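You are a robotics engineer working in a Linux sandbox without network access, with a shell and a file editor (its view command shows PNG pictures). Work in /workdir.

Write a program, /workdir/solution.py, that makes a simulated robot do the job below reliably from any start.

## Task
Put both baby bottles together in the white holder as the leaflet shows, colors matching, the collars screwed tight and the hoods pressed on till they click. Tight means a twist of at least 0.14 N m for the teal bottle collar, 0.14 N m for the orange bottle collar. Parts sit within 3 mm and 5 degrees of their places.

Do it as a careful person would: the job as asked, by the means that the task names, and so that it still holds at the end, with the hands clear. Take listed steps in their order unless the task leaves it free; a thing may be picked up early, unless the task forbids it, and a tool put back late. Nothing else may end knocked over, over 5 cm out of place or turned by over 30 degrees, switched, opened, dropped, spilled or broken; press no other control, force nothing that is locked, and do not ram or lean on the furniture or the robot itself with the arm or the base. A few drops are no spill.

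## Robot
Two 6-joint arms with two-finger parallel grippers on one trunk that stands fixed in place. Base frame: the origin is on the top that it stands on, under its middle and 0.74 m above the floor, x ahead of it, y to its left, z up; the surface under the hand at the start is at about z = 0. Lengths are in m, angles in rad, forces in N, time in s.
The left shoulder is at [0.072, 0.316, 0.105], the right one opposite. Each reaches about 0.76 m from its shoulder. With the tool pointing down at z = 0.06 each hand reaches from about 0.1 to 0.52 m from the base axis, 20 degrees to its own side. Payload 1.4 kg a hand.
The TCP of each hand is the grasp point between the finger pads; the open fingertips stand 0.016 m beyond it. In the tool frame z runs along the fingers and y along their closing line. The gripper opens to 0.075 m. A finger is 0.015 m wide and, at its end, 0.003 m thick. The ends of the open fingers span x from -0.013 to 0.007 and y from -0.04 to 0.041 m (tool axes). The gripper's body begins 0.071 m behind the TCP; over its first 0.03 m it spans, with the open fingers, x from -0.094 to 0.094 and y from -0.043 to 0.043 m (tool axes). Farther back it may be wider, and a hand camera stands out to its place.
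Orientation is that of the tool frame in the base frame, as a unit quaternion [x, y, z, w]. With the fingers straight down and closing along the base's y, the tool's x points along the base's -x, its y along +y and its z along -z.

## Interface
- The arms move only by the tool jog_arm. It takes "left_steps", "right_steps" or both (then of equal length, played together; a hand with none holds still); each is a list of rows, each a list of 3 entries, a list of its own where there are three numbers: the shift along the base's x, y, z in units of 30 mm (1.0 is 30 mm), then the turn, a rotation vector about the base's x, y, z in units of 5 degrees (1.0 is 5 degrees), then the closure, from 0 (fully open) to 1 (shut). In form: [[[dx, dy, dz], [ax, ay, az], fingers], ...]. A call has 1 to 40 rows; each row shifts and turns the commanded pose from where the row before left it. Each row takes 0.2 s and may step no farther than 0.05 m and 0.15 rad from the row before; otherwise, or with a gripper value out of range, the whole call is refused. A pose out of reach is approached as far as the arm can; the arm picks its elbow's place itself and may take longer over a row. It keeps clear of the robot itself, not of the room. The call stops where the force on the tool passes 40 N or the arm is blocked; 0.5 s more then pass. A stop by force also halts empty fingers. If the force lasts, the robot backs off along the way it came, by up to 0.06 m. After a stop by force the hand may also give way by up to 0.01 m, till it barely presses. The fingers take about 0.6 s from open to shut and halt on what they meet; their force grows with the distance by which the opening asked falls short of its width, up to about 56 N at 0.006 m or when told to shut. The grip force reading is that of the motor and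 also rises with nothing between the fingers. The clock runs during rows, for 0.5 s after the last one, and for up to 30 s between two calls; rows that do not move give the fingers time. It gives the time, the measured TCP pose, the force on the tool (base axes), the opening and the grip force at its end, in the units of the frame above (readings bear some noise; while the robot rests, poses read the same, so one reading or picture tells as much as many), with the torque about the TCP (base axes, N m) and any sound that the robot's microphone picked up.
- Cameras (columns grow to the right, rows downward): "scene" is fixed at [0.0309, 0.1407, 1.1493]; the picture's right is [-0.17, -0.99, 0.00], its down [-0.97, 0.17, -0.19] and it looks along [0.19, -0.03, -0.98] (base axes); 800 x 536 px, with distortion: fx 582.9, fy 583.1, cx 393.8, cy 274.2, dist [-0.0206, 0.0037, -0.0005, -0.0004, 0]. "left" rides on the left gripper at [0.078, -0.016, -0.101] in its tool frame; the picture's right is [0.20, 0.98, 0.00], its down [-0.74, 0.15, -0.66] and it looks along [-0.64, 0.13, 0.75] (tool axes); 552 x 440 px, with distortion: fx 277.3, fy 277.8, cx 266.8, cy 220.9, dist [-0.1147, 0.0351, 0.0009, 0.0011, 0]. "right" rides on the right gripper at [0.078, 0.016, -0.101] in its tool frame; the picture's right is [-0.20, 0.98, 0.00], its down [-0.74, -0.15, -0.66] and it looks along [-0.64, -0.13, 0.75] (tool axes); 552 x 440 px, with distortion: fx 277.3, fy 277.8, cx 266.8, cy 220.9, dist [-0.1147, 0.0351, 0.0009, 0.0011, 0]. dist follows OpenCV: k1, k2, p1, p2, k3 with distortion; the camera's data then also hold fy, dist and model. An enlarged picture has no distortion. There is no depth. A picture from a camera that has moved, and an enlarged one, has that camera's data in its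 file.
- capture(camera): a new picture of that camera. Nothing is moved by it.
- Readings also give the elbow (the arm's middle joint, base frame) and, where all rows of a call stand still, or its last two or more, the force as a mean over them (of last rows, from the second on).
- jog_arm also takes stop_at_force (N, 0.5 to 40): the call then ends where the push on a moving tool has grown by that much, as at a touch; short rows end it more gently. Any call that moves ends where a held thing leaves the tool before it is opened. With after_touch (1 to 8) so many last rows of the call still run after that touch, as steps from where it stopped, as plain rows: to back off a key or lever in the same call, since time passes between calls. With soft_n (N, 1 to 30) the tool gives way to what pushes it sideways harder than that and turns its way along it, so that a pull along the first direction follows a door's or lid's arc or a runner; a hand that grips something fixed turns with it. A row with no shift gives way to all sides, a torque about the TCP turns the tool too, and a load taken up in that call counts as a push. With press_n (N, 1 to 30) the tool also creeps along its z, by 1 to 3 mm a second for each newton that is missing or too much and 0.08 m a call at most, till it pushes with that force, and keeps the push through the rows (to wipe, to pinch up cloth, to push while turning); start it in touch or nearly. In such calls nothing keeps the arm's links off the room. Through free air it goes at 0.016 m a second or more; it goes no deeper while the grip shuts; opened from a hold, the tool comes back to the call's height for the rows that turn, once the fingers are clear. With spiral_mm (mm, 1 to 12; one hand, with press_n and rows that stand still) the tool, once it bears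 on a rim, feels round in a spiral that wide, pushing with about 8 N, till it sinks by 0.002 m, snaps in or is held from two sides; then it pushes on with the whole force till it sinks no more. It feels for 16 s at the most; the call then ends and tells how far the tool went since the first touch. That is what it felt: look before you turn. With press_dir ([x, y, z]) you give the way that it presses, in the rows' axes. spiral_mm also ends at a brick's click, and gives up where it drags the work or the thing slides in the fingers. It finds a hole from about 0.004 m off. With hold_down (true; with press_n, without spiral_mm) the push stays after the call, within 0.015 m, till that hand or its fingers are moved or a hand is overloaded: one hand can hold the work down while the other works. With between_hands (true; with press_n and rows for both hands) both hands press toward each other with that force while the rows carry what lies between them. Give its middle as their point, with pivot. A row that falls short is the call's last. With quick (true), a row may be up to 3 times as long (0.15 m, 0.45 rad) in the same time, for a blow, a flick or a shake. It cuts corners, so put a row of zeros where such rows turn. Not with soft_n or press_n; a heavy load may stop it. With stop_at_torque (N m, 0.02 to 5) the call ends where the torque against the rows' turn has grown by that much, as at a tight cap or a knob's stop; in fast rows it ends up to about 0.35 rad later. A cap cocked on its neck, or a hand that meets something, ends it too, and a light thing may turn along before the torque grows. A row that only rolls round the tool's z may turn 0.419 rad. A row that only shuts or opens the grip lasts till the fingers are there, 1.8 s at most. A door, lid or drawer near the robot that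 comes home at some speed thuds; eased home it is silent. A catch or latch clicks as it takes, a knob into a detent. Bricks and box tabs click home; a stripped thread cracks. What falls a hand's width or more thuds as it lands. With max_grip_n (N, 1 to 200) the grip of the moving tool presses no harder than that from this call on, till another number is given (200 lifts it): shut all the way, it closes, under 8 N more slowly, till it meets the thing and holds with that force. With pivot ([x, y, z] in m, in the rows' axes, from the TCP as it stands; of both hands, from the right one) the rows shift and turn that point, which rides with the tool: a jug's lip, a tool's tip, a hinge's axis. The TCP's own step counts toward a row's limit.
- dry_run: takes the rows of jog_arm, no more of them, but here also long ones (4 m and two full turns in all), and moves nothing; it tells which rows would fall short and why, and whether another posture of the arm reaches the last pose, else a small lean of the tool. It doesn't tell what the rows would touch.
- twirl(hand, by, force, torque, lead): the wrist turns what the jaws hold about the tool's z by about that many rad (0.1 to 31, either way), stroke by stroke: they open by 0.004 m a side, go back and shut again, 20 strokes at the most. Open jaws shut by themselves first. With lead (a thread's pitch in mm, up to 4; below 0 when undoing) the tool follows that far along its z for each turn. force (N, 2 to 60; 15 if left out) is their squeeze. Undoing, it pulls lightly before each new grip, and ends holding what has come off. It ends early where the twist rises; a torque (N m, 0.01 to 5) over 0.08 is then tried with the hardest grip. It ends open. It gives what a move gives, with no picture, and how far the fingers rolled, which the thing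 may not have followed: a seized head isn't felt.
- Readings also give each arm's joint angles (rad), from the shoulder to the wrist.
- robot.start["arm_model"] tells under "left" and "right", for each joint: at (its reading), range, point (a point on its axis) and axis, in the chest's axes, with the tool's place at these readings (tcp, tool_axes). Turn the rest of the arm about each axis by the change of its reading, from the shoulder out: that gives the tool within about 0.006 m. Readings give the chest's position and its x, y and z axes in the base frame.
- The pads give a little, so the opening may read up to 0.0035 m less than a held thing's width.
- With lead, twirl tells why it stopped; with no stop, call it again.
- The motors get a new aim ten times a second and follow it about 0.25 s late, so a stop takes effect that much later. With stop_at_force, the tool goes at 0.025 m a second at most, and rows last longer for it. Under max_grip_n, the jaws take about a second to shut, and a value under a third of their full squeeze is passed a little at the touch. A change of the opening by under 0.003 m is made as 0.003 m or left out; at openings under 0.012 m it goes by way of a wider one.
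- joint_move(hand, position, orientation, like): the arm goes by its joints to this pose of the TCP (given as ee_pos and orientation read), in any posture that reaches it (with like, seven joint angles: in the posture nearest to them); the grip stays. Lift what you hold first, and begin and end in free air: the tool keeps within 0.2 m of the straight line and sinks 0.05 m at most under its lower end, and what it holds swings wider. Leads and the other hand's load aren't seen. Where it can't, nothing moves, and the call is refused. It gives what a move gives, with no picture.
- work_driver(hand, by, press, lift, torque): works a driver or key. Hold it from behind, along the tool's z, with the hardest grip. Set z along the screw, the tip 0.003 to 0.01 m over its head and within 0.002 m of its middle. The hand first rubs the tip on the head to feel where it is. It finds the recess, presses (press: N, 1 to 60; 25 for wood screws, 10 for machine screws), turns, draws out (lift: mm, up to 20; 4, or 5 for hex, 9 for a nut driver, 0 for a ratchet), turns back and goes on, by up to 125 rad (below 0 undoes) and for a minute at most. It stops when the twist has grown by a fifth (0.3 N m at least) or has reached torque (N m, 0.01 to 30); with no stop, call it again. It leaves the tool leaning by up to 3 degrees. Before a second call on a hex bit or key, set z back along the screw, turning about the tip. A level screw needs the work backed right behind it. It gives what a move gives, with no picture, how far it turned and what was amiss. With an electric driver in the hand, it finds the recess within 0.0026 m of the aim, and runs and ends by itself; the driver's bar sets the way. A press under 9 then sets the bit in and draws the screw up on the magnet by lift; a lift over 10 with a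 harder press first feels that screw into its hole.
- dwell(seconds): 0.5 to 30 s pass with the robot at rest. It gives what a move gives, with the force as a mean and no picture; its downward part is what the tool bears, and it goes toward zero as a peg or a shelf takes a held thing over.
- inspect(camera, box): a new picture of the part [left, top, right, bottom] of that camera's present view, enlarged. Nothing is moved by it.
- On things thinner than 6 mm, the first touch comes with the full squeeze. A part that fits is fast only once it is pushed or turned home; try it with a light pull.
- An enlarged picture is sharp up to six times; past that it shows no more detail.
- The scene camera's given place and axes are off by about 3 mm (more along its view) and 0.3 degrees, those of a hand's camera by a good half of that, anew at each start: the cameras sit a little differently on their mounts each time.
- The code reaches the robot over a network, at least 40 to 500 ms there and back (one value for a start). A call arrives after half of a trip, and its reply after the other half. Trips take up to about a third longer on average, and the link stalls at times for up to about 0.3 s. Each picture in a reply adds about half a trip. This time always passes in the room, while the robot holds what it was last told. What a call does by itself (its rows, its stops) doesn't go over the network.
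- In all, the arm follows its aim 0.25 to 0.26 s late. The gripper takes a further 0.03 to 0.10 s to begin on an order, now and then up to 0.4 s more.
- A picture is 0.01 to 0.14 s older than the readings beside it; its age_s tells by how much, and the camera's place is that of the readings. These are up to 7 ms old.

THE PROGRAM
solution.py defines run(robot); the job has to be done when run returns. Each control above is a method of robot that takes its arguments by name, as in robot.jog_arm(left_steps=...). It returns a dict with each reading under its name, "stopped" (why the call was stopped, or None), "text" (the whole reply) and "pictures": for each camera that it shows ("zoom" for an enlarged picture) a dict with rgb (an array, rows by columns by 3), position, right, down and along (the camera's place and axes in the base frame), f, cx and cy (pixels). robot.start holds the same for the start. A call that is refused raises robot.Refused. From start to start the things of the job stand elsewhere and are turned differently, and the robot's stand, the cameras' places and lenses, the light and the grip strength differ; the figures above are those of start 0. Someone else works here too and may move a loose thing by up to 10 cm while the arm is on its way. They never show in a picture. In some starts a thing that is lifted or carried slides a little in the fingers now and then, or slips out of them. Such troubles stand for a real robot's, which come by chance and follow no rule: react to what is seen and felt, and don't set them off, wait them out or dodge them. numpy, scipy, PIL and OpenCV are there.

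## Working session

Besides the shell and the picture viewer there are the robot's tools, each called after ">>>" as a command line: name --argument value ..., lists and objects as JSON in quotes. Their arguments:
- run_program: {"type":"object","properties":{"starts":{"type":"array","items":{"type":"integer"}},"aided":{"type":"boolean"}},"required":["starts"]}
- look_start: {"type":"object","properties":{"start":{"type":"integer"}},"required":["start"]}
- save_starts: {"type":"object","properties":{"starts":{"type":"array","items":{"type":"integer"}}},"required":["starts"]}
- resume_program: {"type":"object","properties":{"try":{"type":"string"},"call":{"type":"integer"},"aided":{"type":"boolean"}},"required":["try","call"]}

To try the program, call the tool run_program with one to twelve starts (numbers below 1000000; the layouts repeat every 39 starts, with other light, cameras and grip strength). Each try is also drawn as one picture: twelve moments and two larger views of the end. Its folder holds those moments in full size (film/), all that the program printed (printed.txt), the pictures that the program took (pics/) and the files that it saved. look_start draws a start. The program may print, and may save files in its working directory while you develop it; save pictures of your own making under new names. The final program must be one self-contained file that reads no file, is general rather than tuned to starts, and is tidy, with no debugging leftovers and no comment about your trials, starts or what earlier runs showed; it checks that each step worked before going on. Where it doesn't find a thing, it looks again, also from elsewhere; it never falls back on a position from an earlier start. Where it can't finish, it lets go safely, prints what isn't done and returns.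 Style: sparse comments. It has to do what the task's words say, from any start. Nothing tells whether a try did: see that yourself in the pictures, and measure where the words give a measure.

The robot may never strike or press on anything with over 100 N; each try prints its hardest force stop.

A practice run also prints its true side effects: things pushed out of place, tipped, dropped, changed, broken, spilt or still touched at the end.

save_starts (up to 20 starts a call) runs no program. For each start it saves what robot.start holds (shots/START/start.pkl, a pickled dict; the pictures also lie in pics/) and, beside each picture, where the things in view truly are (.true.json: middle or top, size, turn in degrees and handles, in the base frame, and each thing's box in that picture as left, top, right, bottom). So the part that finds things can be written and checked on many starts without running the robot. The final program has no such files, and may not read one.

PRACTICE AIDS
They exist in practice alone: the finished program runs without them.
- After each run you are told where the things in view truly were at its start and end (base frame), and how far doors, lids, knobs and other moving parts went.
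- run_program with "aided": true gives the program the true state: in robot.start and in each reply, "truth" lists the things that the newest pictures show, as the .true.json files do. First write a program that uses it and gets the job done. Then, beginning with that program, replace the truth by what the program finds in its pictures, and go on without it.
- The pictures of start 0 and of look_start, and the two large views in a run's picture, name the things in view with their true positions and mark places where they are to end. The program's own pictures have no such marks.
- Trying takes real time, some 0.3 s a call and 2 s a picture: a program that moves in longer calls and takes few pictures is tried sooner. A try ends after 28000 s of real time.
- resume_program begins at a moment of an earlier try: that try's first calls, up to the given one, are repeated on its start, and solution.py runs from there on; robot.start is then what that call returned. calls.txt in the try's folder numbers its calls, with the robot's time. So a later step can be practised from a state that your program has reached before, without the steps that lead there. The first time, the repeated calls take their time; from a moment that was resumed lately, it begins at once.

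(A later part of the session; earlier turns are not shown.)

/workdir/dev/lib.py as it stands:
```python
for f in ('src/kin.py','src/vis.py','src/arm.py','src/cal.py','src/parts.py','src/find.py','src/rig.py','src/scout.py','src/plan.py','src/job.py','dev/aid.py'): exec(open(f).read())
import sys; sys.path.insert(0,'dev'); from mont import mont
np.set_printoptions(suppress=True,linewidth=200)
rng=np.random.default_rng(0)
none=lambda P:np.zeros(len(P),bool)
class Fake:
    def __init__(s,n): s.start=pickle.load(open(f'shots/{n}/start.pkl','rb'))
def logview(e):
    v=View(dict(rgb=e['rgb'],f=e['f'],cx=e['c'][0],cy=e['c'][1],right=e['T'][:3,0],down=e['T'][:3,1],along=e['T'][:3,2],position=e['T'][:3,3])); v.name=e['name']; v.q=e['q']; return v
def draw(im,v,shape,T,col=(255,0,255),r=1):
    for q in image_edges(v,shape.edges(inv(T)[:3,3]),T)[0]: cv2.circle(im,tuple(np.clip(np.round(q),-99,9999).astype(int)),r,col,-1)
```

```bash
cd /workdir && cat src/find.py src/scout.py
```

```text
def ramp(x, lo, hi):
    return np.clip((x - lo) / (hi - lo), 0, 1)


def placed(x, y, heading):
    return pose(rot(np.multiply.outer(heading, UP)), np.stack(np.broadcast_arrays(x, y, 0.0), -1))


class Sheet:
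    """A flat shape given by its corners."""

    def __init__(self, corners, tint):
        self.corners = C = np.array(corners, float)
        sides = zip(C, np.roll(C, -1, 0))
        self.E = np.vstack([line_edge(a, b, unit((a + b) / 2 - C.mean(0)), tint, int(np.linalg.norm(b - a) / 0.006)) for a, b in sides])

    def edges(self, eye):
        return self.E


LEAFLET = Sheet([[0, -0.21, 0.002], [0, 0.21, 0.002], [0.141, 0.21, 0.265], [0.141, -0.21, 0.265]], WHITE)
STAND = Sheet([[-0.135, -0.034, 0.006], [0.135, -0.034, 0.006], [0.135, 0.034, 0.006], [-0.135, 0.034, 0.006]], GREEN)


class Chart(View):
    """Pictures from one place, joined as if taken straight down, a pixel to a millimetre of the table."""
    FAR, LEFT, SIZE = 0.95, 0.95, (1900, 1000)

    def __init__(self, eye):
        super().__init__(dict(rgb=np.zeros((*self.SIZE[::-1], 3), np.uint8), f=eye[2] * 1000, position=eye,
                              cx=(self.LEFT - eye[1]) * 1000, cy=(self.FAR - eye[0]) * 1000,
                              right=[0, -1, 0], down=[-1, 0, 0], along=[0, 0, -1]))
        self.known = np.zeros((self.h, self.w), bool)

    def shown(self, view, balls):
        """The homography from the view, and which pixels of the chart it shows past the balls."""
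        mask = np.zeros((view.h, view.w), np.uint8)
        mask[4:-4, 4:-4] = 1
        C = carry(inv(view.T), balls[:, :3])
        for centre, radius in zip(C, balls[:, 3]):
            if centre[2] > radius:
                cv2.circle(mask, np.round(view.pixel(centre)).astype(int).tolist(), int(view.f * radius / centre[2] * 1.05), 0, -1)
        K = lambda v: np.array([[v.f, 0, v.c[0]], [0, v.f, v.c[1]], [0, 0, 1]])
        H = K(self) @ self.T[:3, :3].T @ view.T[:3, :3] @ np.linalg.inv(K(view))
        ahead = np.add.outer(*(np.arange(n) * g for n, g in zip(self.SIZE[::-1], np.linalg.inv(H)[2, 1::-1]))) > -np.linalg.inv(H)[2, 2]
        return H, (cv2.warpPerspective(mask, H, self.SIZE, flags=cv2.INTER_NEAREST) > 0) & ahead

    def add(self, view, balls):
        H, shown = self.shown(view, balls)
        new = shown & ~self.known
        self.rgb[new] = cv2.warpPerspective(view.rgb, H, self.SIZE, flags=cv2.INTER_CUBIC)[new]
        self.known |= shown

    def colour(self):
        """Maps of how much each pixel looks like each tint, judged against the table around it."""
        self.sure = cv2.erode(self.known.astype(np.uint8), np.ones((7, 7), np.uint8)).astype(np.float32)
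        C = cv2.transform(self.logs(1), np.array([[1, -1, 0], [0, -1, 1], [0, 1, 0]]))
        grain = cv2.GaussianBlur(np.abs(C[..., 2] - cv2.GaussianBlur(C[..., 2], (0, 0), 4)), (0, 0), 3)
        small, sure, middle = C[::4, ::4], self.sure[::4, ::4] > 0, np.s_[108:212, 112:362]
        table = wood = np.median(small[middle][sure[middle]], 0)
        vivid = float(np.clip(-wood[1] / 0.58, 0.85, 2.5))
        for sigma, within in ((15, [0.1, 0.25, 0.6]), (12, [0.05, 0.1, 0.5])):
            bare = (sure & (np.abs(small - table) < np.multiply(within, vivid)).all(2)).astype(np.float32)
            blur = lambda image: cv2.GaussianBlur(image, (0, 0), sigma)
            table = (blur(small * bare[..., None]) + 1e-3 * wood) / (blur(bare) + 1e-3)[..., None]
        C -= cv2.resize(table.astype(np.float32), self.SIZE)
        C /= np.float32([vivid ** 0.5, vivid, 1])
        red, blue, light = np.moveaxis(C, 2, 0)
        pale, cold, lit = blue - 2 * red - 0.2 * light, ramp(-red, 0.27, 0.37), ramp(light, -1.0, -0.7)
        self.maps = {TEAL: ramp(-red - blue, -0.05, 0.2) * ramp(-red, 0.3, 0.5), ORANGE: ramp(red, 0.06, 0.18) * ramp(-blue, 0.15, 0.35),
                     BLUE: ramp(blue + red, 0.0, 0.12) * ramp(blue, 0.3, 0.5) * ramp(-red, 0.22, 0.34),
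                     GREEN: cold * ramp(red, -0.8, -0.6) * ramp(-blue, -0.62, -0.5) * ramp(blue, 0.08, 0.25) * lit,
                     WHITE: ramp(pale, 0.2, 0.45) * (1 - cold) * lit, CREAM: ramp(pale, 0.08, 0.22) * (1 - cold) * lit}
        for image in self.maps.values():
            image *= self.sure
        self.odd = (np.hypot(red, blue) > 0.4).astype(np.float32) * lit * self.sure
        self.busy = ramp(grain, 0.025, 0.05) * ramp(-np.hypot(red, blue), -0.5, -0.35) * self.sure
        top = np.argwhere(cv2.morphologyEx(bare, cv2.MORPH_OPEN, np.ones((9, 9))))
        self.table = np.zeros_like(self.sure, np.uint8)
        if len(top):
            cv2.fillPoly(self.table, [cv2.convexHull(4 * top[:, ::-1].astype(np.int32))], 1)
        for image in (self.odd, self.busy, self.maps[ORANGE]):
            image *= self.table
        self.near = cv2.dilate(self.table, np.ones((121, 121)))

    def shed(self):
        """Free the colour maps."""
        self.blurs, self.maps, self.odd, self.busy = {}, {}, None, None

    def on_table(self, p):
        return -0.1 < p[0] < 0.8 and sample(self.near, self.project([[[*p[:2], 0]]]))[0, 0] > 0.5

    def bare(self, P):
        """Whether the points (m, n, 3) lie over the table, 0.05 m or more from its edge."""
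        return sample(cv2.erode(self.table, np.ones((101, 101))), self.project(P * [1, 1, 0])) > 0.5

    def clutter(self, width):
        """Outlines of the patches that are not table and are that many mm wide at least."""
        odd = cv2.morphologyEx(self.odd, cv2.MORPH_CLOSE, np.ones((width // 6, width // 6))) > 0.5
        odd = cv2.morphologyEx(odd.astype(np.uint8), cv2.MORPH_OPEN, np.ones((width, width)))
        return cv2.findContours(odd, cv2.RETR_EXTERNAL, cv2.CHAIN_APPROX_SIMPLE)[0]

    def plain(self, points):
        """Whether the chart shows an even ground at all the points."""
        uv = self.project(points)[None]
        return sample(self.sure, uv).min() > 0.5 and np.ptp(sample(self.logs(1), uv)[..., 1]) < 0.2

    def hidden(self, P):
        return sample(self.sure, self.project(P)[None])[0] < 0.5

    def outline(self, shape, T):
        T = inv(self.T) @ T
        E = shape.edges(inv(T)[:3, 3])
        E = E[E[:, 9] != SHADE]
        uv, n, C = image_edges(self, E, T)
        weight = np.linalg.norm(self.pixel(C + 0.001 * E[:, 3:6] @ T[:3, :3].T) - uv, axis=1)
        return uv, n, E[:, 9].astype(int), weight, self.T[2, 3] - C[:, 2].mean()

    def hull(self, points):
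        return cv2.convexHull(np.clip(self.project(points), -5000, 5000).astype(np.int32))

    def cover(self, hull, grow):
        for image in (self.sure, self.odd, self.busy, *self.maps.values()):
            cv2.fillPoly(image, [hull], 0)
            cv2.polylines(image, [hull], True, 0, 2 * grow)

    def seeds(self, tint, size):
        """Pixels amid patches of the tint that are about that many mm wide."""
        image = np.maximum(self.maps[tint], 0.6 * self.busy) if tint == CREAM else self.maps[tint]
        small = cv2.resize(image, None, fx=0.25, fy=0.25, interpolation=cv2.INTER_AREA)
        small = cv2.GaussianBlur(small, (0, 0), size / 12) - cv2.GaussianBlur(small, (0, 0), size / 5)
        peaks = (small == cv2.dilate(small, np.ones((int(size / 8) * 2 + 1,) * 2))) & (small > 0.05)
        uv = np.argwhere(peaks)[:, ::-1] * 4 + 1.5
        return uv[np.argsort(-small[peaks])]

    def slide(self, shape, T, reach, step):
        """How well its tints fill the shape's outline at best, and where, when it is slid over the table from T."""
        uv, n, tints, weight, height = self.outline(shape, T)
        shifts = np.stack(np.meshgrid(*[np.arange(-reach, reach + 1, step)] * 2), -1).reshape(-1, 1, 2)
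        score = np.zeros(len(shifts))
        for tint in np.unique(tints):
            pick = np.flatnonzero(tints == tint)[::2]
            inner, outer = (sample(self.maps[tint], uv[pick] + shifts + n[pick] * d * step) for d in (-1.0, 0.8))
            edge = self.edginess(uv[pick] + shifts, n[pick], tint, 2.0) * sample(self.sure, uv[pick] + shifts)
            score += (inner * (1 - outer) + edge) @ weight[pick] / weight.sum()
        best = np.argmax(score)
        return score[best], shifted(T, np.r_[-shifts[best, 0, ::-1], 0] * (self.T[2, 3] - height) / self.f)

    def support(self, shape, T):
        """Share of the visible outline that the picture bears out, that outline's length and its share of the whole."""
        uv, n, tints, weight, _ = self.outline(shape, T)
        seen = weight * sample(self.sure, uv[None])[0]
        edge = np.clip(responses(self, uv, n, tints, 1.3, 2).max(1), 0, None) ** 2
        inner = uv - np.multiply.outer([3, 6], n)
        fill = np.choose(tints, [sample(self.maps[tint], inner).max(0) for tint in range(SHADE)])
        return seen @ ((0.5 + 0.5 * fill) * edge / (edge + 0.07 ** 2)) / (seen.sum() + 1e-9), seen.sum(), seen.sum() / weight.sum()

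    def match(self, shape, tint, rest, size, reach, step, turns, rng, most=8):
        """Sightings (share borne out, length and share of the outline seen, pose) of a shape that rests on the table in the given way."""
        round = isinstance(shape, Lathe)
        middle = carry(rest, shape.edges(9 * UP)[:, :3]).mean(0)
        spots = [p for p in self.at_height(self.seeds(tint, size), middle[2]) if self.on_table(p)]
        found, out = [], []
        for spot in spots[:most]:
            starts = placed(*spot[:2], turns[:1] if round and abs(rest[2, 2]) > 0.99 else turns) @ shifted(rest, -middle * [1, 1, 0])
            found.append(max((self.slide(shape, T, reach, step) for T in starts), key=lambda s: s[0]))
        for score, T in sorted(found, key=lambda s: -s[0])[:4]:
            if score > 0.15:
                T = self.slide(shape, T, reach // 2, step)[1]
                cov = loose(T, step, 1.0, np.degrees(turns[1] - turns[0]) / 2, 0.3, round)
                T = self.T @ Fit(self, shape, inv(self.T) @ T, cov, self.hidden, rng).T
                share, length, seen = self.support(shape, T)
                if seen > 0.4:
                    out.append((share, length, seen, T))
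        return sorted(out, key=lambda s: -s[1] * (s[0] - 0.3))


HOME = np.array([-0.7, -0.5, 1.5, 1.2, 1.57, 0])


def overlap(a, b):
    a, b = a.astype(np.float32), b.astype(np.float32)
    return cv2.intersectConvexConvex(a, b)[0] > 0.4 * min(cv2.contourArea(a), cv2.contourArea(b))


class Sighting:
    """A pose that a chart suggests for a part; odd attitudes, long moves and places found empty count against it."""

    def __init__(self, chart, part, share, length, seen, T, usual):
        clear, middle = part.kind == 'bottle', carry(T, part.level * UP)
        refuted = sum(np.linalg.norm(middle - p) < 0.015 and T[:3, 2] @ z > 0.9 for p, z in part.refuted)
        odd = (not usual) + (part.last is not None and np.linalg.norm((middle - part.last)[:2]) > 0.16)
        self.name, self.T, self.hull = part.name, T, chart.hull(carry(T, part.outline()))
        self.worth = length * (share - (0.33 if clear else 0.5)) * 0.5 ** odd * 0.25 ** refuted
        self.sure = share > (0.53 if clear else 0.74) + 0.08 * odd + 0.3 * max(0.85 - seen, 0) and not refuted


class Scout(Rig):
    """Finds the holder, the parts and what stands in the way."""
    # Tint, width of its patch, reach and step of the search in mm, and headings tried.
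    FURNITURE = {'leaflet': (LEAFLET, WHITE, 250, 140, 7, range(-30, 31, 5)), 'holder': (Holder(), WHITE, 110, 50, 4, range(0, 360, 8)),
                 'stand': (STAND, GREEN, 100, 90, 4, range(0, 180, 4))}

    def __init__(self, robot):
        super().__init__(robot)
        self.places, self.shares, self.pegs, self.clutter, self.guesses = {}, {}, [], [], []
        self.risen, self.calibrated, self.table = False, False, None

    def park(self, arm, swing=HOME[0]):
        self.travel(arm, np.r_[swing, HOME[1:]])

    def rise(self):
        """Lift both hands from the shoulder, clear of whatever stands on the table."""
        self.risen = True
        for arm in self.arms.values():
            q = self.joints(arm)
            high = q - [0, 0.45, 0, 0, 0, 0]
            if stopped := self.follow(arm, np.vstack([between(q, high, 0.01), between(high, HOME, 0.01)])):
                raise Trouble(f'stopped on the way ({stopped})')

    def chart(self, camera, boxes, chart=None):
        balls = [np.c_[self.arms[side].balls(self.joints(self.arms[side]))][:-len(STALK) if side == camera else None]
                 + [0, 0, 0, 0.003 if side == camera else 0.015] for side in self.arms]
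        mast = np.c_[np.linspace([0, 0, 0.05], [-0.2, 0, 0.55], 20), np.full(20, 0.04)]
        for box in boxes:
            view = self.picture(camera, box)
            chart = chart or Chart(view.T[:3, 3])
            chart.add(view, np.vstack(balls + [mast]))
        return chart

    def read_furniture(self, chart):
        for name, (shape, tint, size, reach, step, turns) in self.FURNITURE.items():
            if self.shares.get(name, 0) < 0.78:
                for share, _, _, T in chart.match(shape, tint, np.eye(4), size, reach, step, np.radians(turns), self.rng, 3)[:1]:
                    if share > self.shares.get(name, 0.55):
                        self.shares[name], self.places[name] = share, placed(*T[:2, 3], np.arctan2(T[1, 0], T[0, 0]))
                        if name == 'holder':
                            self.move_holder(self.places[name])
                        if name == 'stand':
                            self.pegs = [carry(T, [[0.045 * end, 0, 0], [0.1 * end, 0, 0]]) for end in (-1, 1)]
            if name == 'leaflet' and name in self.places:
                chart.cover(chart.hull(carry(self.places[name], np.vstack([LEAFLET.corners, [[0.193, y, 0] for y in (-0.21, 0.21)]]))), 3)
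        around = np.mgrid[-8:9:4, -8:9:4, 25:46:20].reshape(3, -1).T / 1000
        self.pegs = [pair for pair in self.pegs if not any(chart.plain(p + around) for p in pair)]
        if self.holder_found:
            chart.cover(chart.hull(np.vstack([self.holder_corners(), self.holder_corners() * [1, 1, 0]])), 2)

    def move_holder(self, T):
        change = T @ inv(self.cal.holder())
        self.cal.loosen(6, T)
        self.holder_found = True
        for stack in self.stacks:
            if stack.members:
                stack.rest(change @ stack.T)

    def vacant(self, part, T):
        """Whether the part could be at T without reaching into the robot, the holder or another part."""
        blocks = FIXTURES + [b for p in self.parts if p.T is not None and p.hand is None for b in p.blocks()]
        return all(b.distance(carry(T, part.balls()[:, :3])).min() > -0.002 for b in blocks + [self.holder_block()])

    def sightings(self, chart):
        """The sightings of the missing parts that explain most without one covering another, and the rest."""
        wanted, seen = [part.name for part in self.missing()], []
        for part in {part.name: part for part in self.missing()}.values():
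            size, reach = {'vent': (25, 54), 'bottle': (56, 45)}.get(part.kind, (2000 * part.shape.radius, 18))
            for k, rest in enumerate(part.attitudes()):
                for found in chart.match(part.shape, part.tint, rest, size, reach, 3, np.radians(range(0, 360, 15)), self.rng):
                    seen += [Sighting(chart, part, *found, k == 0)] * self.vacant(part, found[-1])
        seen, best = [s for s in seen if s.worth > 0], []
        for _ in range(60):
            chosen = []
            for s in sorted(seen, key=lambda s: -s.worth * self.rng.uniform(0.3, 1)):
                if sum(c.name == s.name for c in chosen) < wanted.count(s.name) and not any(overlap(s.hull, c.hull) for c in chosen):
                    chosen.append(s)
            best = max(best, chosen, key=lambda some: sum(s.worth for s in some))
        return best, [s for s in seen if not any(overlap(s.hull, c.hull) for c in best)]

    def adopt(self, sighting):
        for part in [part for part in self.missing() if part.name == sighting.name][:1]:
            if self.vacant(part, sighting.T):
                part.rest(sighting.T)
                part.cov = loose(part.T, 4, 1, 4, 0.5)

    def read(self, chart, overhead=False):
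        """Take from a chart what is still missing."""
        chart.colour()
        self.read_furniture(chart)
        large = chart.clutter(90)
        solids = [carry(part.T, part.outline()) for part in self.parts if part.T is not None] + [b.corners() for b in FIXTURES[2:]]
        for outline in large + tuple(map(chart.hull, solids)):
            chart.cover(outline, 3)
        if self.calibrated:
            chosen, rest = self.sightings(chart)
            for sighting in chosen:
                chart.cover(sighting.hull, 10)
                self.adopt(sighting) if sighting.sure else rest.append(sighting)
            self.guesses += rest
        if overhead:
            self.clutter = []
            if 'stand' in self.places:
                chart.cover(chart.hull(carry(self.places['stand'], np.vstack([STAND.corners, STAND.corners + 0.04 * UP]))), 8)
            for outline in large + chart.clutter(14):
                (x, y), size, angle = cv2.minAreaRect(1000 * chart.at_height(outline[:, 0], 0)[:, :2].astype(np.float32))
                half = np.r_[np.array(size) / 2000, min(min(size) / 700, 0.2)]
                self.clutter.append(Block(placed(x / 1000, y / 1000, np.radians(angle)), half))
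        chart.shed()
        self.furnish()

    def furnish(self):
        """List the obstacles, less those guessed at where a part or the robot turned out to be."""
        solid = [carry(p.T, p.balls()[:, :3]) for p in self.parts if p.T is not None and p.hand is None]
        solid = np.vstack(solid + [b.T[:3, 3] + [0, y, 0] for b in FIXTURES for y in (-0.08, 0, 0.08)])
        guessed = self.clutter + [post(*p[:2], 0.012, 0.047) for pair in self.pegs for p in pair]
        self.others = [b for b in guessed if b.distance(solid).min() > 0]
        if 'stand' in self.places:
            self.others.append(Block(self.places['stand'], [0.135, 0.034, 0.006]))
        if 'leaflet' in self.places:
            self.others += [Block(self.places['leaflet'] @ pose(rot([0, 0.492, 0]), [0.0705, 0, 0.1325]), [0.004, 0.213, 0.152]),
                            Block(self.places['leaflet'] @ standing([0.14, 0, 0.06]), [0.055, 0.21, 0.06])]

    def overview(self):
        """Chart the table from the scene camera, swinging the arms aside for as long as something is missing."""
        lens, chart = self.lens['scene'], None
        tiles = [[int(v) for v in np.array([x, y, x + 0.53, y + 0.53]) * ([lens.w, lens.h] * 2)] for x in (0, 0.47) for y in (0, 0.47)]
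        for swing in (HOME[0], -2.0, 0.5):
            for arm in self.arms.values():
                self.park(arm, swing)
            chart = self.chart('scene', tiles, chart)
            if swing != HOME[0] or not self.calibrated:
                self.read(chart, True)
                if not (self.calibrated and self.missing()) and min(self.shares.get(name, 0) for name in self.FURNITURE) > 0.7:
                    break
        for arm in self.arms.values():
            self.park(arm)
        self.table = chart

    def peer(self, spot):
        """Chart the table round a spot with a hand's camera, from as steeply above as it gets."""
        points = spot + np.mgrid[-1:2, -1:2, 0:1].reshape(3, -1).T * 0.06
        arm = self.arms['left' if spot[1] > 0 else 'right']
        Q, eyes = self.viewpoints(arm, points, 0.3, 0.55)
        if len(Q):
            self.park(self.partner(arm))
            self.travel(arm, Q[np.argmax(unit(eyes - spot)[:, 2] + self.rng.uniform(0, 0.15, len(Q)))])
            self.read(self.chart(arm.side, [self.frame(arm.side, points, 0.13)]))

    def comb(self, done):
        """Peer at doubtful sightings first, then where missing parts last were, then where the scene camera saw least."""
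        spots = np.mgrid[0.08:0.6:0.22, -0.77:0.8:0.22, 0:1].reshape(3, -1).T
        around = self.table.project(spots[:, None] + np.mgrid[-5:6, -5:6, 0:1].reshape(3, -1).T * 0.022)
        unseen = 1 - sample(self.table.known.astype(np.float32), around).mean(1)
        spots = [spots[i] for i in np.argsort(np.abs(spots[:, 1]) - unseen) if self.table.on_table(spots[i])]
        visited = []
        while not done():
            wanted = [part.name for part in self.missing()]
            hints = [s.T[:3, 3] for s in sorted(self.guesses, key=lambda s: -s.worth) if s.name in wanted][:4]
            hints += [part.last for part in self.missing() if part.last is not None]
            fresh = [p * [1, 1, 0] for p in hints + spots if all(np.linalg.norm((p - q)[:2]) > 0.04 for q in visited)]
            if not fresh:
                return
            visited.append(fresh[0])
            self.peer(fresh[0])

    def find_holder(self):
        self.overview()
        self.comb(lambda: 'holder' in self.shares)
        if 'holder' not in self.shares or not self.look_at_holder('scene', 0.03) and self.shares['holder'] < 0.7:
            self.shares.pop('holder', None)
            raise Trouble('the holder is not to be seen')

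    def survey(self):
        """Find the holder, calibrate the arms on it, and find all parts whose place is not known."""
        self.guesses = []
        if not self.risen:
            self.rise()
        for arm in self.arms.values():
            self.park(arm)
        self.cal.loosen(2)
        if not self.holder_found or not self.look_at_holder('scene', 0.03) and not any(stack.members for stack in self.stacks):
            self.shares.pop('holder', None)
            self.find_holder()
        if not self.calibrated:
            for arm in self.arms.values():
                learnt = self.calibrate(arm)
                self.park(arm)
                if not learnt:
                    raise Trouble(f'the {arm.side} camera does not find the holder')
            self.calibrated, self.shares = True, {'holder': 1.0}
        self.check_table()
        if self.missing():
            self.overview()
            self.comb(lambda: not self.missing())
            for sighting in sorted(self.guesses, key=lambda s: -s.worth):
                self.adopt(sighting)
            self.furnish()

    def check_table(self):
        """Forget the loose parts that the scene camera shows to be gone; true if there are none."""
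        parts = [p for p in self.parts if p.T is not None and p.hand is None and not p.seated]
        view = self.close_up('scene', parts, 0.03) if parts else None
        fits = [self.fit(view, p.shape, inv(view.T) @ p.T, loose(p.T, 4, 2, 3, 0.5), p) for p in parts]
        gone = [p for p, fit in zip(parts, fits) if fit.quality < 0.3 and fit.seen > 0.8]
        for part in gone:
            part.lose(self.where(part))
        return not gone
```

```bash
cd /workdir && cat src/parts.py dev/td8.py
```

```text
def bottle_shape(h, tint):
    profile = [(25, 0), (28, 3), (28, h - 41.3), (28.1, h - 41.2), (28.1, h - 25.4), (28, h - 25.3), (21.3, h - 15.5), (21.3, h)]
    return Lathe(profile, [WHITE] * 4 + [tint] + [WHITE] * 4, [(28.1, h - 41.2, tint, 1), (28.1, h - 25.4, tint, -1)])


def vent_shape(h):
    return Lathe([(3, 0), (5, 2), (5, h - 41), (17.4, h - 20), (17.4, h - 11), (21, h - 11), (21, h - 8), (10, h - 8), (10, h)], BLUE)


def teat_shape():
    return Lathe([(21, 0), (21, 3), (17.2, 3), (15.3, 15), (6.2, 25.4), (6.1, 34.2), (3.8, 38)], CREAM, [], [(21, 3), (17.2, 3)])


def collar_shape(tint):
    profile = [(27.7, 0), (27.7, 11), (25.1, 11), (25.1, 17), (23.6, 20)]
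    return Lathe(profile, tint, [(17.2, 20, tint, 0)], [(23, 0), (27.7, 11), (25.1, 11), (23.6, 20), (17.2, 20)])


def hood_shape(tint):
    return Lathe([(28, 0), (28, 18.3), (17.2, 44), (13.4, 48)], tint)


class Squashed:
    """A shape squeezed along its y."""

    def __init__(self, shape, ratio):
        self.shape, self.scale = shape, np.array([1, ratio, 1])

    def edges(self, eye):
        return self.shape.edges(eye / self.scale) * np.r_[self.scale, self.scale, 1 / self.scale, 1]


class Part:
    """A part with its pose and that pose's covariance: in the base frame, or in the frame of the tool that holds it."""

    # Holds, the proper one first: height (below zero: from the top), how far out on the fingers, width there.
    HOLDS = {'bottle': [(-0.033, 0.002, 0.056), (0.025, 0.002, 0.056)], 'teat': [(0.015, 0.008, 0.033), (0.031, 0.01, 0.0165)],
             'vent': [(-0.0095, 0.004, 0.042), (-0.05, 0.009, 0.01), (0.022, 0.012, 0.01)],
             'collar': [(0.012, 0.008, 0.056)], 'hood': [(0.014, 0.008, 0.056)]}

    def __init__(self, name, kind, shape):
        self.name, self.kind, self.shape = name, kind, shape
        self.tint, self.holds = shape.tint[0], self.HOLDS[kind]
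        self.squeeze, self.give = {'teat': (7, 0.005), 'hood': (10, 0.002)}.get(kind, (20, 0))
        self.vague = {'teat': (0.003, 2.5), 'hood': (0.003, 2.0), 'collar': (0.0012, 1.0)}.get(kind, (0.002, 1.0))
        self.T = self.cov = self.hand = self.last = None
        self.seated, self.members, self.refuted, self.failed = False, [self], [], []
        self.use(self.holds[0])

    def use(self, hold):
        self.level, self.tip, self.width = hold[0] % self.shape.height, *hold[1:]
        self.span = min(self.width + 0.02, 0.075)

    def looks(self):
        return Squashed(self.shape, 1 - self.give / self.width) if self.hand else self.shape

    def spread(self, *sigmas):
        """Covariance of shifts, and of turns about the place of the grip."""
        return seen_from(standing(-self.level * UP), spread(*sigmas, 0))

    def grasp(self, heading, tilt):
        """Tool poses in the part's frame."""
        R = tool_axes(heading, tilt)
        return pose(R, self.level * UP - self.tip * R[..., 2])

    def attitudes(self):
        """The ways in which the part can lie on the table, the usual one first."""
        slant = np.degrees(np.arctan2(self.shape.height - 0.013, 0.016))
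        tilts = {'bottle': (0, 90), 'vent': (slant,), 'teat': (0, 115), 'collar': (0, 180, 90), 'hood': (0, 180, 113)}[self.kind]
        return [self.on_table(R) for R in rot(np.radians(tilts)[:, None] * [0, 1, 0])]

    def on_table(self, R):
        return pose(R, -R @ (self.level * UP) * [1, 1, 0] - (self.outline() @ R[2]).min() * UP)

    def rest(self, T):
        self.T, self.hand = pose(frame_along(T[:3, 2]), T[:3, 3]), None

    def lose(self, T):
        self.last, self.T, self.hand = carry(T, self.level * UP), None, None

    def refute(self):
        self.refuted.append((carry(self.T, self.level * UP), self.T[:3, 2]))
        self.lose(self.T)

    def headroom(self, T):
        """How far the fingers must rise from their grip to pass over the part at T."""
        return carry(T, self.outline())[:, 2].max() - carry(T, self.level * UP)[2] + 0.03

    def outline(self):
        return np.vstack([circle_edge(r, z, 0, n=14)[:, :3] for r, z in self.shape.P[1:-1]])

    def blocks(self):
        P, out = self.shape.P, []
        cuts = {'vent': (0, self.shape.height - 0.04), 'teat': (0, 0.004, 0.024), 'hood': (0, 0.032)}.get(self.kind, (0,))
        for lo, hi in zip(cuts, cuts[1:] + (self.shape.height,)):
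            r = np.interp(np.linspace(lo + 1e-4, hi - 1e-4, 50), P[1:-1, 1], P[1:-1, 0]).max()
            out.append(Block(self.T @ standing([0, 0, (lo + hi) / 2]), [r, r, (hi - lo) / 2], True))
        return out

    def balls(self):
        """Balls in the part's frame that roughly fill it."""
        P, out = self.shape.P, []
        for z in np.arange(0.006, self.shape.height, 0.012):
            r = np.interp(np.linspace(z - 0.006, z + 0.006, 9), P[1:-1, 1], P[1:-1, 0]).max()
            turns = np.arange(8) * np.pi / 4 if r > 0.01 else [0]
            out += [[max(r - 0.007, 0) * np.cos(a), max(r - 0.007, 0) * np.sin(a), z, 0.007] for a in turns]
        return np.array(out)


class Stack:
    """A hole of the holder, the parts that belong there, and the heights of those that are in place."""
    FLOOR, PITCH, TRAVEL = 0.006, 0.003, 0.006
    hand = None

    def __init__(self, colour, tint, size, x, height):
        self.colour, self.x, self.level = colour, x, height / 1000
        self.parts = [Part(f'{size} bottle', 'bottle', bottle_shape(height, tint)), Part(f'{size} vent', 'vent', vent_shape(height + 1)),
                      Part('teat', 'teat', teat_shape()), Part(f'{colour} collar', 'collar', collar_shape(tint)),
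                      Part(f'{colour} hood', 'hood', hood_shape(tint))]
        self.members, self.fast, self.T, self.cov = {}, set(), None, None
        self.turned, self.running = 0.0, None

    def height(self, part):
        """Where the part comes to rest before it is screwed or pressed."""
        return {'bottle': 0, 'vent': 0.01, 'teat': self.level + 0.003, 'collar': self.level - 0.005, 'hood': self.level + 0.001}[part.kind]

    def above(self, z):
        return standing(carry(self.T, self.level * UP) + (z - self.level) * UP)

    def rest(self, T):
        self.T = T
        for part, z in self.members.items():
            part.T = T @ standing(z * UP)

    def steady(self):
        """Take the stack to stand upright under its rim, as it does when left alone."""
        self.rest(standing([*self.above(0)[:2, 3], self.FLOOR]))
        self.cov = loose(self.T, 1.5, 0.5, 0, 0.4)

    def looks(self):
        return self

    def outline(self):
        P = np.vstack([part.outline() + z * UP for part, z in self.members.items()])
        return P[P[:, 2] > self.level - 0.05]

    def edges(self, eye):
        out = []
        for part, z in self.members.items():
            E = part.shape.edges(eye - z * UP) + np.r_[z * UP, np.zeros(7)]
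            for other, h in self.members.items():
                if other is not part:
                    E = E[~other.shape.hides(eye - h * UP, E[:, :3] - h * UP, 0.985, 0.0005)]
            out.append(E)
        return np.vstack(out)
exec(open('dev/td.py').read().split("if __name__")[0])
NAMES={'tall bottle':'tall baby bottle','short bottle':'short baby bottle','tall vent':'long vent tube','short vent':'short vent tube','teat':'wide teat'}
tname=lambda p:NAMES.get(p.name) or p.name.replace(' ',' bottle ')
def report(job,c,th):
    s=' '.join('%s%.2f'%(k[0],v) for k,v in job.shares.items())+' pegs%d cl%d'%(len(job.pegs),len(job.others))
    def err(name,T,h):
        mid=carry(T,[0,0,h/2]); o=min([o for o in th if o['name']==name],key=lambda o:np.linalg.norm(o['centre']-mid))
        return 1000*np.linalg.norm(o['centre']-mid),abs(min(o['tilt'],180-o['tilt'])-np.degrees(np.arccos(abs(T[2,2]).clip(0,1)))) if T[2,2]>-.9 else 180
    for p in job.parts:
        nm=p.name[0]+p.kind[:2]
        if p.T is None:
            vis=min(c.known[tuple(np.clip(c.project(carry(truthT(o),p.outline())).astype(int),0,[1899,999]).T[::-1])].mean() for o in th if o['name']==tname(p))
            g=[err(tname(p),x.T,p.shape.height) for x in job.guesses if x.name==p.name]
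            s+=' %s:%s'%(nm,'MISS' if vis>.85 else 'hid')+''.join('?(%.0f,%.0f)'%e for e in g)
        else:
            d,a=err(tname(p),p.T,p.shape.height)
            if d>18 or a>15: s+=' %s!BAD(%.0f,%.0f)'%(nm,d,a)
    return s
if __name__=='__main__':
  for n in map(int,sys.argv[1:]):
    t0=time.time(); job,c=chart(n); job.calibrated=True; job.read(c,True); print(n,report(job,c,truth_of(n)),'%.0fs'%(time.time()-t0),flush=True)
    for b in job.others:
        P=carry(b.T,np.array([[x,y,0] for x,y in((-1,-1),(-1,1),(1,1),(1,-1))])*b.half); cv2.polylines(c.rgb,[c.project(P*[1,1,0]).astype(np.int32)],True,(255,0,255),2)
    for p in job.parts:
        if p.T is not None: draw(c.rgb,c,p.shape,inv(c.T)@p.T,(0,255,255))
    cv2.imwrite('/tmp/d%d.png'%n,cv2.resize(c.rgb[150:,50:1850],None,fx=.5,fy=.5,interpolation=cv2.INTER_AREA)[...,::-1])
```

```bash
cd /workdir && diff <(grep -n "def contrast" -A6 src_old2/vis.py) <(grep -n "def contrast" -A6 src/vis.py); grep -n "contrast(" src/*.py; cat dev/td.py; ls shots | tr '\n' ' '; ls tiles | head -20
```

```text
1,7c1,7
< 170:def contrast(d, tint):
< 171-    """How strongly colour steps d (..., 3) speak for an edge of the tint; cream may be lighter or darker than its ground."""
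< 172-    return np.maximum(np.sum(d * TINT[tint].astype(np.float32), -1), (tint == CREAM) * 0.3 * np.linalg.norm(d, axis=-1) - 0.03)
< 173-
< 174-
< 175-def responses(view, uv, n, tint, step, half):
< 176-    """Edge strength along each normal at offsets -half..half steps."""
---
> 174:def contrast(d, tint):
> 175-    """How strongly colour steps d (..., 3) speak for an edge of the tint; cream and shade may step either way."""
> 176-    either = np.maximum(EITHER[tint] * np.linalg.norm(d, axis=-1), (tint == CREAM) * 0.8 * np.abs(d[..., 0] - d[..., 2]))
> 177-    return np.maximum(np.sum(d * TINT[tint].astype(np.float32), -1), either - 0.03)
> 178-
> 179-
> 180-def responses(view, uv, n, tint, step, half):
src/vis.py:48:        r = np.clip(contrast(step, tint), 0, None) * self.inside(uv)
src/vis.py:174:def contrast(d, tint):
src/vis.py:188:    return contrast(d, tint[:, None]) * view.inside(line[:, 4:-4])
exec(open('dev/lib.py').read())
import json,os
def armballs(job,grow=0.02):
    out=[]
    for a in job.arms.values():
        C,r=a.balls(job.joints(a)); out.append(np.c_[C,r+grow])
    return np.vstack(out)
def truth_of(n):
    th=json.load(open(f'shots/{n%39}/pics/000_scene.true.json'))['things']
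    if n%39==31: th.append({'name':'wide teat','centre':[0.406,0.39,0.012],'size':[.042,.042,.038],'yaw':-22,'tilt':115})
    return th
def chart(n):
    if n<39:
        job=Job(Fake(n)); v=job.lens['scene']; c=Chart(v.T[:3,3]); c.add(v,armballs(job))
    else:
        L=pickle.load(open(f'tiles/{n}.pkl','rb')); job=Job(Fake(n%39)); c=Chart(L[0]['T'][:3,3])
        for e in L: c.add(logview(e),e['balls']+[0,0,0,.02])
    c.colour(); return job,c
if __name__=='__main__':
    ims=[]
    for n in map(int,sys.argv[1:]):
        job,c=chart(n); m=c.maps
        im=sum(m[t][...,None]*np.array(col) for t,col in((TEAL,(0,160,160)),(ORANGE,(255,110,0)),(BLUE,(0,0,255)),(GREEN,(0,200,0)),(WHITE,(110,110,110)),(CREAM,(130,0,60))))
        ims.append(cv2.resize(np.hstack([c.rgb[100:,50:1850],np.clip(im,0,255).astype(np.uint8)[100:,50:1850]]),None,fx=.5,fy=.5,interpolation=cv2.INTER_AREA))
    cv2.imwrite('/tmp/m.png',np.vstack(ims)[...,::-1])
0 1 10 11 12 13 14 15 16 17 18 19 2 20 21 22 23 24 25 26 27 28 29 3 30 31 32 33 34 35 36 37 38 4 5 6 7 8 9 42.pkl
50.pkl
53.pkl
55.pkl
58.pkl
64.pkl
70.pkl
74.pkl
```

```bash
cd /workdir && cat src/rig.py
```

```text
class Trouble(Exception):
    """A step did not work out."""


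def blend(A, B, t):
    t = np.asarray(t, float)[:, None]
    return pose(rot(t * rotvec(B[:3, :3] @ A[:3, :3].T)) @ A[:3, :3], A[:3, 3] + t * (B[:3, 3] - A[:3, 3]))


def steps(poses):
    return np.diff(poses[:, :3, 3], axis=0), rotvec(poses[1:, :3, :3] @ np.swapaxes(poses[:-1, :3, :3], 1, 2))


class Rig:
    """The robot with what is known of the room: moves in true coordinates, and looks."""

    def __init__(self, robot):
        self.robot, self.now, self.rng = robot, robot.start, np.random.default_rng(0)
        self.arms = {side: Arm(side) for side in ('left', 'right')}
        self.lens = {name: View(robot.start['pictures'][name]) for name in ('left', 'right', 'scene')}
        mounts = {side: inv(self.reading(arm)) @ self.lens[side].T for side, arm in self.arms.items()}
        self.cal = Calibration(self.arms, dict(mounts, scene=self.lens['scene'].T))
        self.stacks = [Stack('orange', ORANGE, 'short', Holder.HOLE, 90), Stack('teal', TEAL, 'tall', -Holder.HOLE, 140)]
        self.parts = [part for stack in self.stacks for part in stack.parts]
        self.others, self.heard, self.holder_found, self.moving = [], '', False, True

    def call(self, control, **arguments):
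        reply = getattr(self.robot, control)(**arguments)
        self.now, self.heard = {**self.now, **reply}, self.heard + str(reply.get('heard', ''))
        for side, arm in self.arms.items():
            arm.opening = self.now[side + '_opening']
        return reply

    def reading(self, arm):
        return pose(Rot.from_quat(self.now[arm.side + '_orientation']).as_matrix(), self.now[arm.side + '_ee_pos'])

    def joints(self, arm, T=None):
        T = self.reading(arm) if T is None else T
        return arm.kin.ik(T[:3, :3], T[:3, 3])[0]

    def tool(self, arm):
        return arm.true(self.joints(arm))

    def partner(self, arm):
        return self.arms['left' if arm.side == 'right' else 'right']

    def where(self, part):
        return part.T if part.hand is None else self.tool(part.hand) @ part.T

    def held(self, arm):
        return next((part for part in self.parts if part.hand is arm), None)

    def missing(self):
        return [part for part in self.parts if part.T is None]

    def holder_block(self):
        return Block(lifted(self.cal.holder(), 0.016), [0.102, 0.05, 0.016])

    def blocks(self, skip=()):
        out = self.others + [self.holder_block()] * self.holder_found
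        return out + [b for p in self.parts if p.T is not None and p.hand is None and p not in skip for b in p.blocks()]

    def load(self, arm):
        if part := self.held(arm):
            return np.c_[carry(part.T, part.balls()[:, :3]), part.balls()[:, 3]]

    def room(self, arm, floor=0.0):
        """Clearance of the arm's postures; parts that have not been found may stand anywhere."""
        other, floor = self.partner(arm), max([floor] + [part.shape.height for part in self.missing()])
        blocks, load, balls = self.blocks(), self.load(arm), other.balls(self.joints(other), load=self.load(other))
        return lambda Q: clearance(arm, Q, blocks, balls, None, load, floor=floor)

    def jog(self, arm, shifts, turns, **options):
        rows = [[(s / 0.03).tolist(), (np.degrees(t) / 5).tolist(), arm.closure] for s, t in zip(shifts, turns)]
        for i in range(0, len(rows), 40):
            self.moving = True
            if stopped := self.call('jog_arm', **{arm.side + '_steps': rows[i:i + 40]}, **options)['stopped']:
                if 'left the tool' in stopped and self.held(arm):
                    self.dropped(self.held(arm))
                return stopped

    def dropped(self, part):
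        part.lose(self.where(part))
        raise Trouble(f'the {part.name} slipped out')

    def follow(self, arm, Q, speed=1.0, **options):
        """Run through finely spaced joint readings, easing in and out; gives the reason of a stop."""
        shifts, turns = steps(arm.kin.fk(Q))
        size = np.maximum(np.linalg.norm(shifts, axis=1) / 0.04, np.linalg.norm(turns, axis=1) / 0.12) / speed
        along = np.r_[0, np.cumsum(size + 1e-9)]
        n = int(along[-1]) + 1 + 2 * (along[-1] > 1)
        pace = np.r_[0, np.cumsum(np.minimum(np.minimum(np.arange(n), np.arange(n)[::-1]) + 1, 3))]
        Q = np.stack([np.interp(pace / pace[-1] * along[-1], along, q) for q in Q.T], 1)
        shifts, turns = steps(arm.kin.fk(Q))
        if max(np.linalg.norm(shifts, axis=1).max() / 0.049, np.linalg.norm(turns, axis=1).max() / 0.148) > 1:
            return self.follow(arm, Q, speed * 0.85, **options)
        return self.jog(arm, shifts, turns, **options)

    def glide(self, arm, poses, speed=0.4, **options):
        """Take the tool from where it is through true poses."""
        Q, margin = arm.solve(poses)
        if margin.min() < -0.15 or np.abs(np.diff(Q, axis=0)).max(initial=0) > 0.6:
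            raise Trouble('the way is out of reach')
        return self.follow(arm, np.vstack([self.joints(arm), Q[1:]]), speed, **options)

    def line(self, arm, T, speed=0.4, **options):
        return self.glide(arm, blend(self.tool(arm), T, np.linspace(0, 1, 16)), speed, **options)

    def settle(self, arm, T, within=0.0006):
        for _ in range(3):
            far, turned = gap(self.tool(arm), T)
            if far < within and turned < 0.01:
                return
            self.line(arm, T)

    def lower(self, arm, T):
        """Go down to T by short moves; false, with the push taken back, where something holds the tool up."""
        start = self.tool(arm)
        aims = blend(start, T, np.linspace(0, 1, int(gap(start, T)[0] / 0.008) + 2))
        lag = 0.0
        for aim in aims[1:]:
            self.line(arm, lifted(aim, lag), 0.2)
            lag = self.tool(arm)[2, 3] - aim[2, 3]
            if lag > 0.005:
                self.line(arm, lifted(self.tool(arm), lag))
                return False
        return True

    def withdraw(self, arm):
        """Go straight up if the hand or its load is within something."""
        Q, free = arm.solve(lifted(self.tool(arm), np.arange(0, 0.17, 0.01)))
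        Q = Q[:max(np.argmin(np.r_[free, -1] > -0.05), 1)]
        clear = self.room(arm)(Q)
        if len(Q) > 1 and clear[0] < -0.003:
            self.follow(arm, Q[:np.argmax(np.r_[clear, 1] > 0.003) + 1], 0.4)

    def travel(self, arm, goal, margin=0.025, speed=1.0, floor=0.0):
        for _ in range(3):
            if np.abs(self.joints(arm) - goal).max() < 0.01:
                return
            self.withdraw(arm)
            path = find_route(arm, self.joints(arm), goal, self.room(arm, floor), self.rng, margin)
            if path is None:
                raise Trouble('no free way')
            Q = np.vstack([between(a, b, 0.01) for a, b in zip(path, path[1:])])
            if stopped := self.follow(arm, Q, speed):
                raise Trouble(f'stopped on the way ({stopped})')
            if np.linalg.norm((self.joints(arm) - goal) * LEVER) < 0.015:
                return
        raise Trouble('the arm does not get there')

    def fingers(self, arm, opening, force=200):
        arm.closure = float(np.clip(1 - opening / 0.075, 0, 1))
        self.jog(arm, np.zeros((1, 3)), np.zeros((1, 3)), max_grip_n=force)

    def frame(self, camera, points, margin):
        """The part of the camera's picture that shows the points."""
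        arm, lens = self.arms.get(camera), self.lens[camera]
        C = carry(inv(self.cal.camera(camera, arm and self.joints(arm))), points)
        C = C[C[:, 2] > 0.03]
        if len(C):
            uv, pad = lens.distort(lens.pixel(C)), margin * lens.f / C[:, 2:]
            lo, hi = np.maximum((uv - pad).min(0), 0), np.minimum((uv + pad).max(0), [lens.w, lens.h])
            return [*map(int, lo), *map(int, hi)] if (hi - lo).min() > 20 else None

    def picture(self, camera, box=None):
        """A picture, or its enlarged part, with the camera's calibrated pose."""
        if self.moving:
            self.call('dwell', seconds=0.6)
            self.moving = False
        arm = self.arms.get(camera)
        if box:
            view = View(self.call('inspect', camera=camera, box=box)['pictures']['zoom'])
        else:
            view = View(self.call('capture', camera=camera)['pictures'][camera])
        view.name, view.q = camera, arm and self.joints(arm, view.T @ inv(self.cal.mounts[camera]))
        view.T = self.cal.camera(camera, view.q)
        return view

    def hidden(self, camera, eye, target=None, q=None):
        """A test for points that the arms or other things hide from the eye."""
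        centres, radii = [], []
        for side, arm in self.arms.items():
            C, r = arm.balls(q if side == camera and q is not None else self.joints(arm))
            keep = slice(-len(STALK) if side == camera else None)
            centres, radii = centres + [C[keep] - eye], radii + [r[keep]]
        C, r = np.vstack(centres), np.concatenate(radii)
        solids = [(p.shape, inv(self.where(p))) for p in self.parts if p.T is not None and not (target and p in target.members)]
        if self.holder_found and target is not None:
            solids.append((Holder(), inv(self.cal.holder())))

        def test(P):
            d = P - eye
            t = np.clip(d @ C.T / np.sum(d * d, 1)[:, None], 0, 1)
            out = (np.linalg.norm(t[..., None] * d[:, None] - C, axis=-1) < r).any(1)
            for shape, back in solids:
                out |= shape.hides(carry(back, eye), carry(back, P), 0.985, 0.0005)
            return out
        return test

    def fit(self, view, shape, T, cov, target=None):
        return Fit(view, shape, T, cov, self.hidden(view.name, view.T[:3, 3], target), self.rng)

    def see_holder(self, view):
        """Refine the calibration; false if the holder is not there, None if too little of its place is in view."""
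        fit = self.fit(view, Holder(), *self.cal.prior(view.name, view.q))
        good = fit.quality > 0.6 + max(0.3 - fit.seen, 0) and fit.seen > 0.1 and self.cal.update(view.name, view.q, fit.T, fit.info)
        view.T = self.cal.camera(view.name, view.q)
        return bool(good) if good or fit.seen > 0.3 else None

    def see(self, view, body, wide, least=0.45):
        """Refine the pose of a part or stack, which may have moved within the wide covariance; tells as see_holder does."""
        if body.hand is None:
            frame, doubt, (depth, lean) = np.eye(4), 2 * self.cal.doubt(view.name, view.q), (0.001, 0.7)
        else:
            frame, doubt, (depth, lean) = body.hand.true(view.q), spread(0.5, 0.5, 0.5, 0.15, 0.15, 0.15), body.vague
        T = inv(view.T) @ frame @ body.T
        near, wide = body.cov + seen_from(T, doubt), body.cov + wide + seen_from(T, doubt)
        fit = self.fit(view, body.looks(), T, near, body)
        if fit.quality < 0.9:
            other = self.fit(view, body.looks(), T, wide, body)
            if other.quality > max(fit.quality + 0.05, 0.35 + 0.015 * other.surprise) and other.seen > 0.7 * fit.seen:
                fit = other
        if fit.quality < least or fit.seen < 0.2:
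            return False if fit.seen > 0.3 else None
        ray, noise = unit(inv(T)[:3, 3] - body.level * UP), spread(0.4, 0.4, 0.4, lean, lean, lean)
        noise[:3, :3] += np.outer(ray, ray) * depth ** 2
        stayed, moved = (fit.tempered(prior, seen_from(standing(-body.level * UP), noise)) for prior in (near, wide))
        _, T, body.cov = moved if moved[0] > stayed[0] + 1.5 else stayed
        body.T = T = inv(frame) @ view.T @ T
        if body.hand is None:
            body.rest(T)
            body.cov = seen_from(inv(T) @ body.T, body.cov)
        return True

    def close_up(self, camera, bodies, margin=0.012):
        return self.picture(camera, self.frame(camera, np.vstack([carry(self.where(b), b.outline()) for b in bodies]), margin))

    def look_at_holder(self, camera, margin=0.012):
        return self.see_holder(self.picture(camera, self.frame(camera, self.holder_corners(), margin)))

    def holder_corners(self):
        return carry(self.cal.holder(), [[x, y, Holder.TOP] for x in (-0.1, 0.1) for y in (-0.05, 0.05)])

    def glances(self, arm, middle, near, far):
        """Random postures from which the hand's camera looks down on a point: how far off its centre, joints, camera's place."""
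        Q = self.rng.uniform([-1.8, -1.2, 0.6, -0.3, 0.5, -1.95], [1.8, 1.5, 2.6, 1.45, 2.64, 1.95], (20000, 6))
        Q[:, 0] += arm.kin.s * np.arctan2(*(middle - arm.kin.base)[1::-1])
        tools = arm.true(Q)
        eyes = tools @ self.cal.mounts[arm.side]
        rays = middle - eyes[:, :3, 3]
        (u, v, w), length = np.einsum('nij,ni->jn', eyes[:, :3, :3], unit(rays)), np.linalg.norm(rays, axis=1)
        good = (abs(u) < 0.65 * w) & (abs(v + 0.1 * w) < 0.45 * w) & (length > near) & (length < far) & (rays[:, 2] < -0.5 * length)
        return np.c_[np.hypot(u, 1.5 * (v + 0.27)), Q, eyes[:, :3, 3]][good & (arm.freedom(Q) > 0.08) & (tools[:, 2, 2] < -0.2)]

    def viewpoints(self, arm, points, near, far, target=None, floor=0.0):
        """Free postures from which the hand's camera sees the points, and the camera's places."""
        found = np.vstack([self.glances(arm, points.mean(0), near, far) for _ in range(5)])
        _, Q, eyes = np.split(found[np.argsort(found[:, 0])][:800], [1, 7], 1)
        clear = np.flatnonzero(self.room(arm, floor)(Q) > 0.025)[:80] if len(Q) else []
        clear = [i for i in clear if self.hidden(arm.side, eyes[i], target, Q[i])(points).mean() < 0.3]
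        return Q[clear], eyes[clear]

    def calibrate(self, arm, views=6):
        """Look at the holder from well spread postures, above all parts, to learn the arm's true geometry."""
        points, floor = carry(self.cal.holder(), Holder().edges(UP)[::6, :3]), max(p.shape.height for p in self.parts)
        Q, used, good = self.viewpoints(arm, points, 0.22, 0.45, floor=floor)[0], [], 0
        while len(Q) > len(used) and good < views and len(used) < good + 4:
            novelty = np.min([np.linalg.norm((Q - q) * [1, 1, 1, 1, 1, 0.5], axis=1) for q in used or [self.joints(arm)]], 0)
            used.append(Q[np.argmax(novelty if used else -novelty)])
            self.travel(arm, used[-1], 0.03, floor=floor)
            good += self.look_at_holder(arm.side, 0.012 if good else 0.045)
        return good >= 3
```

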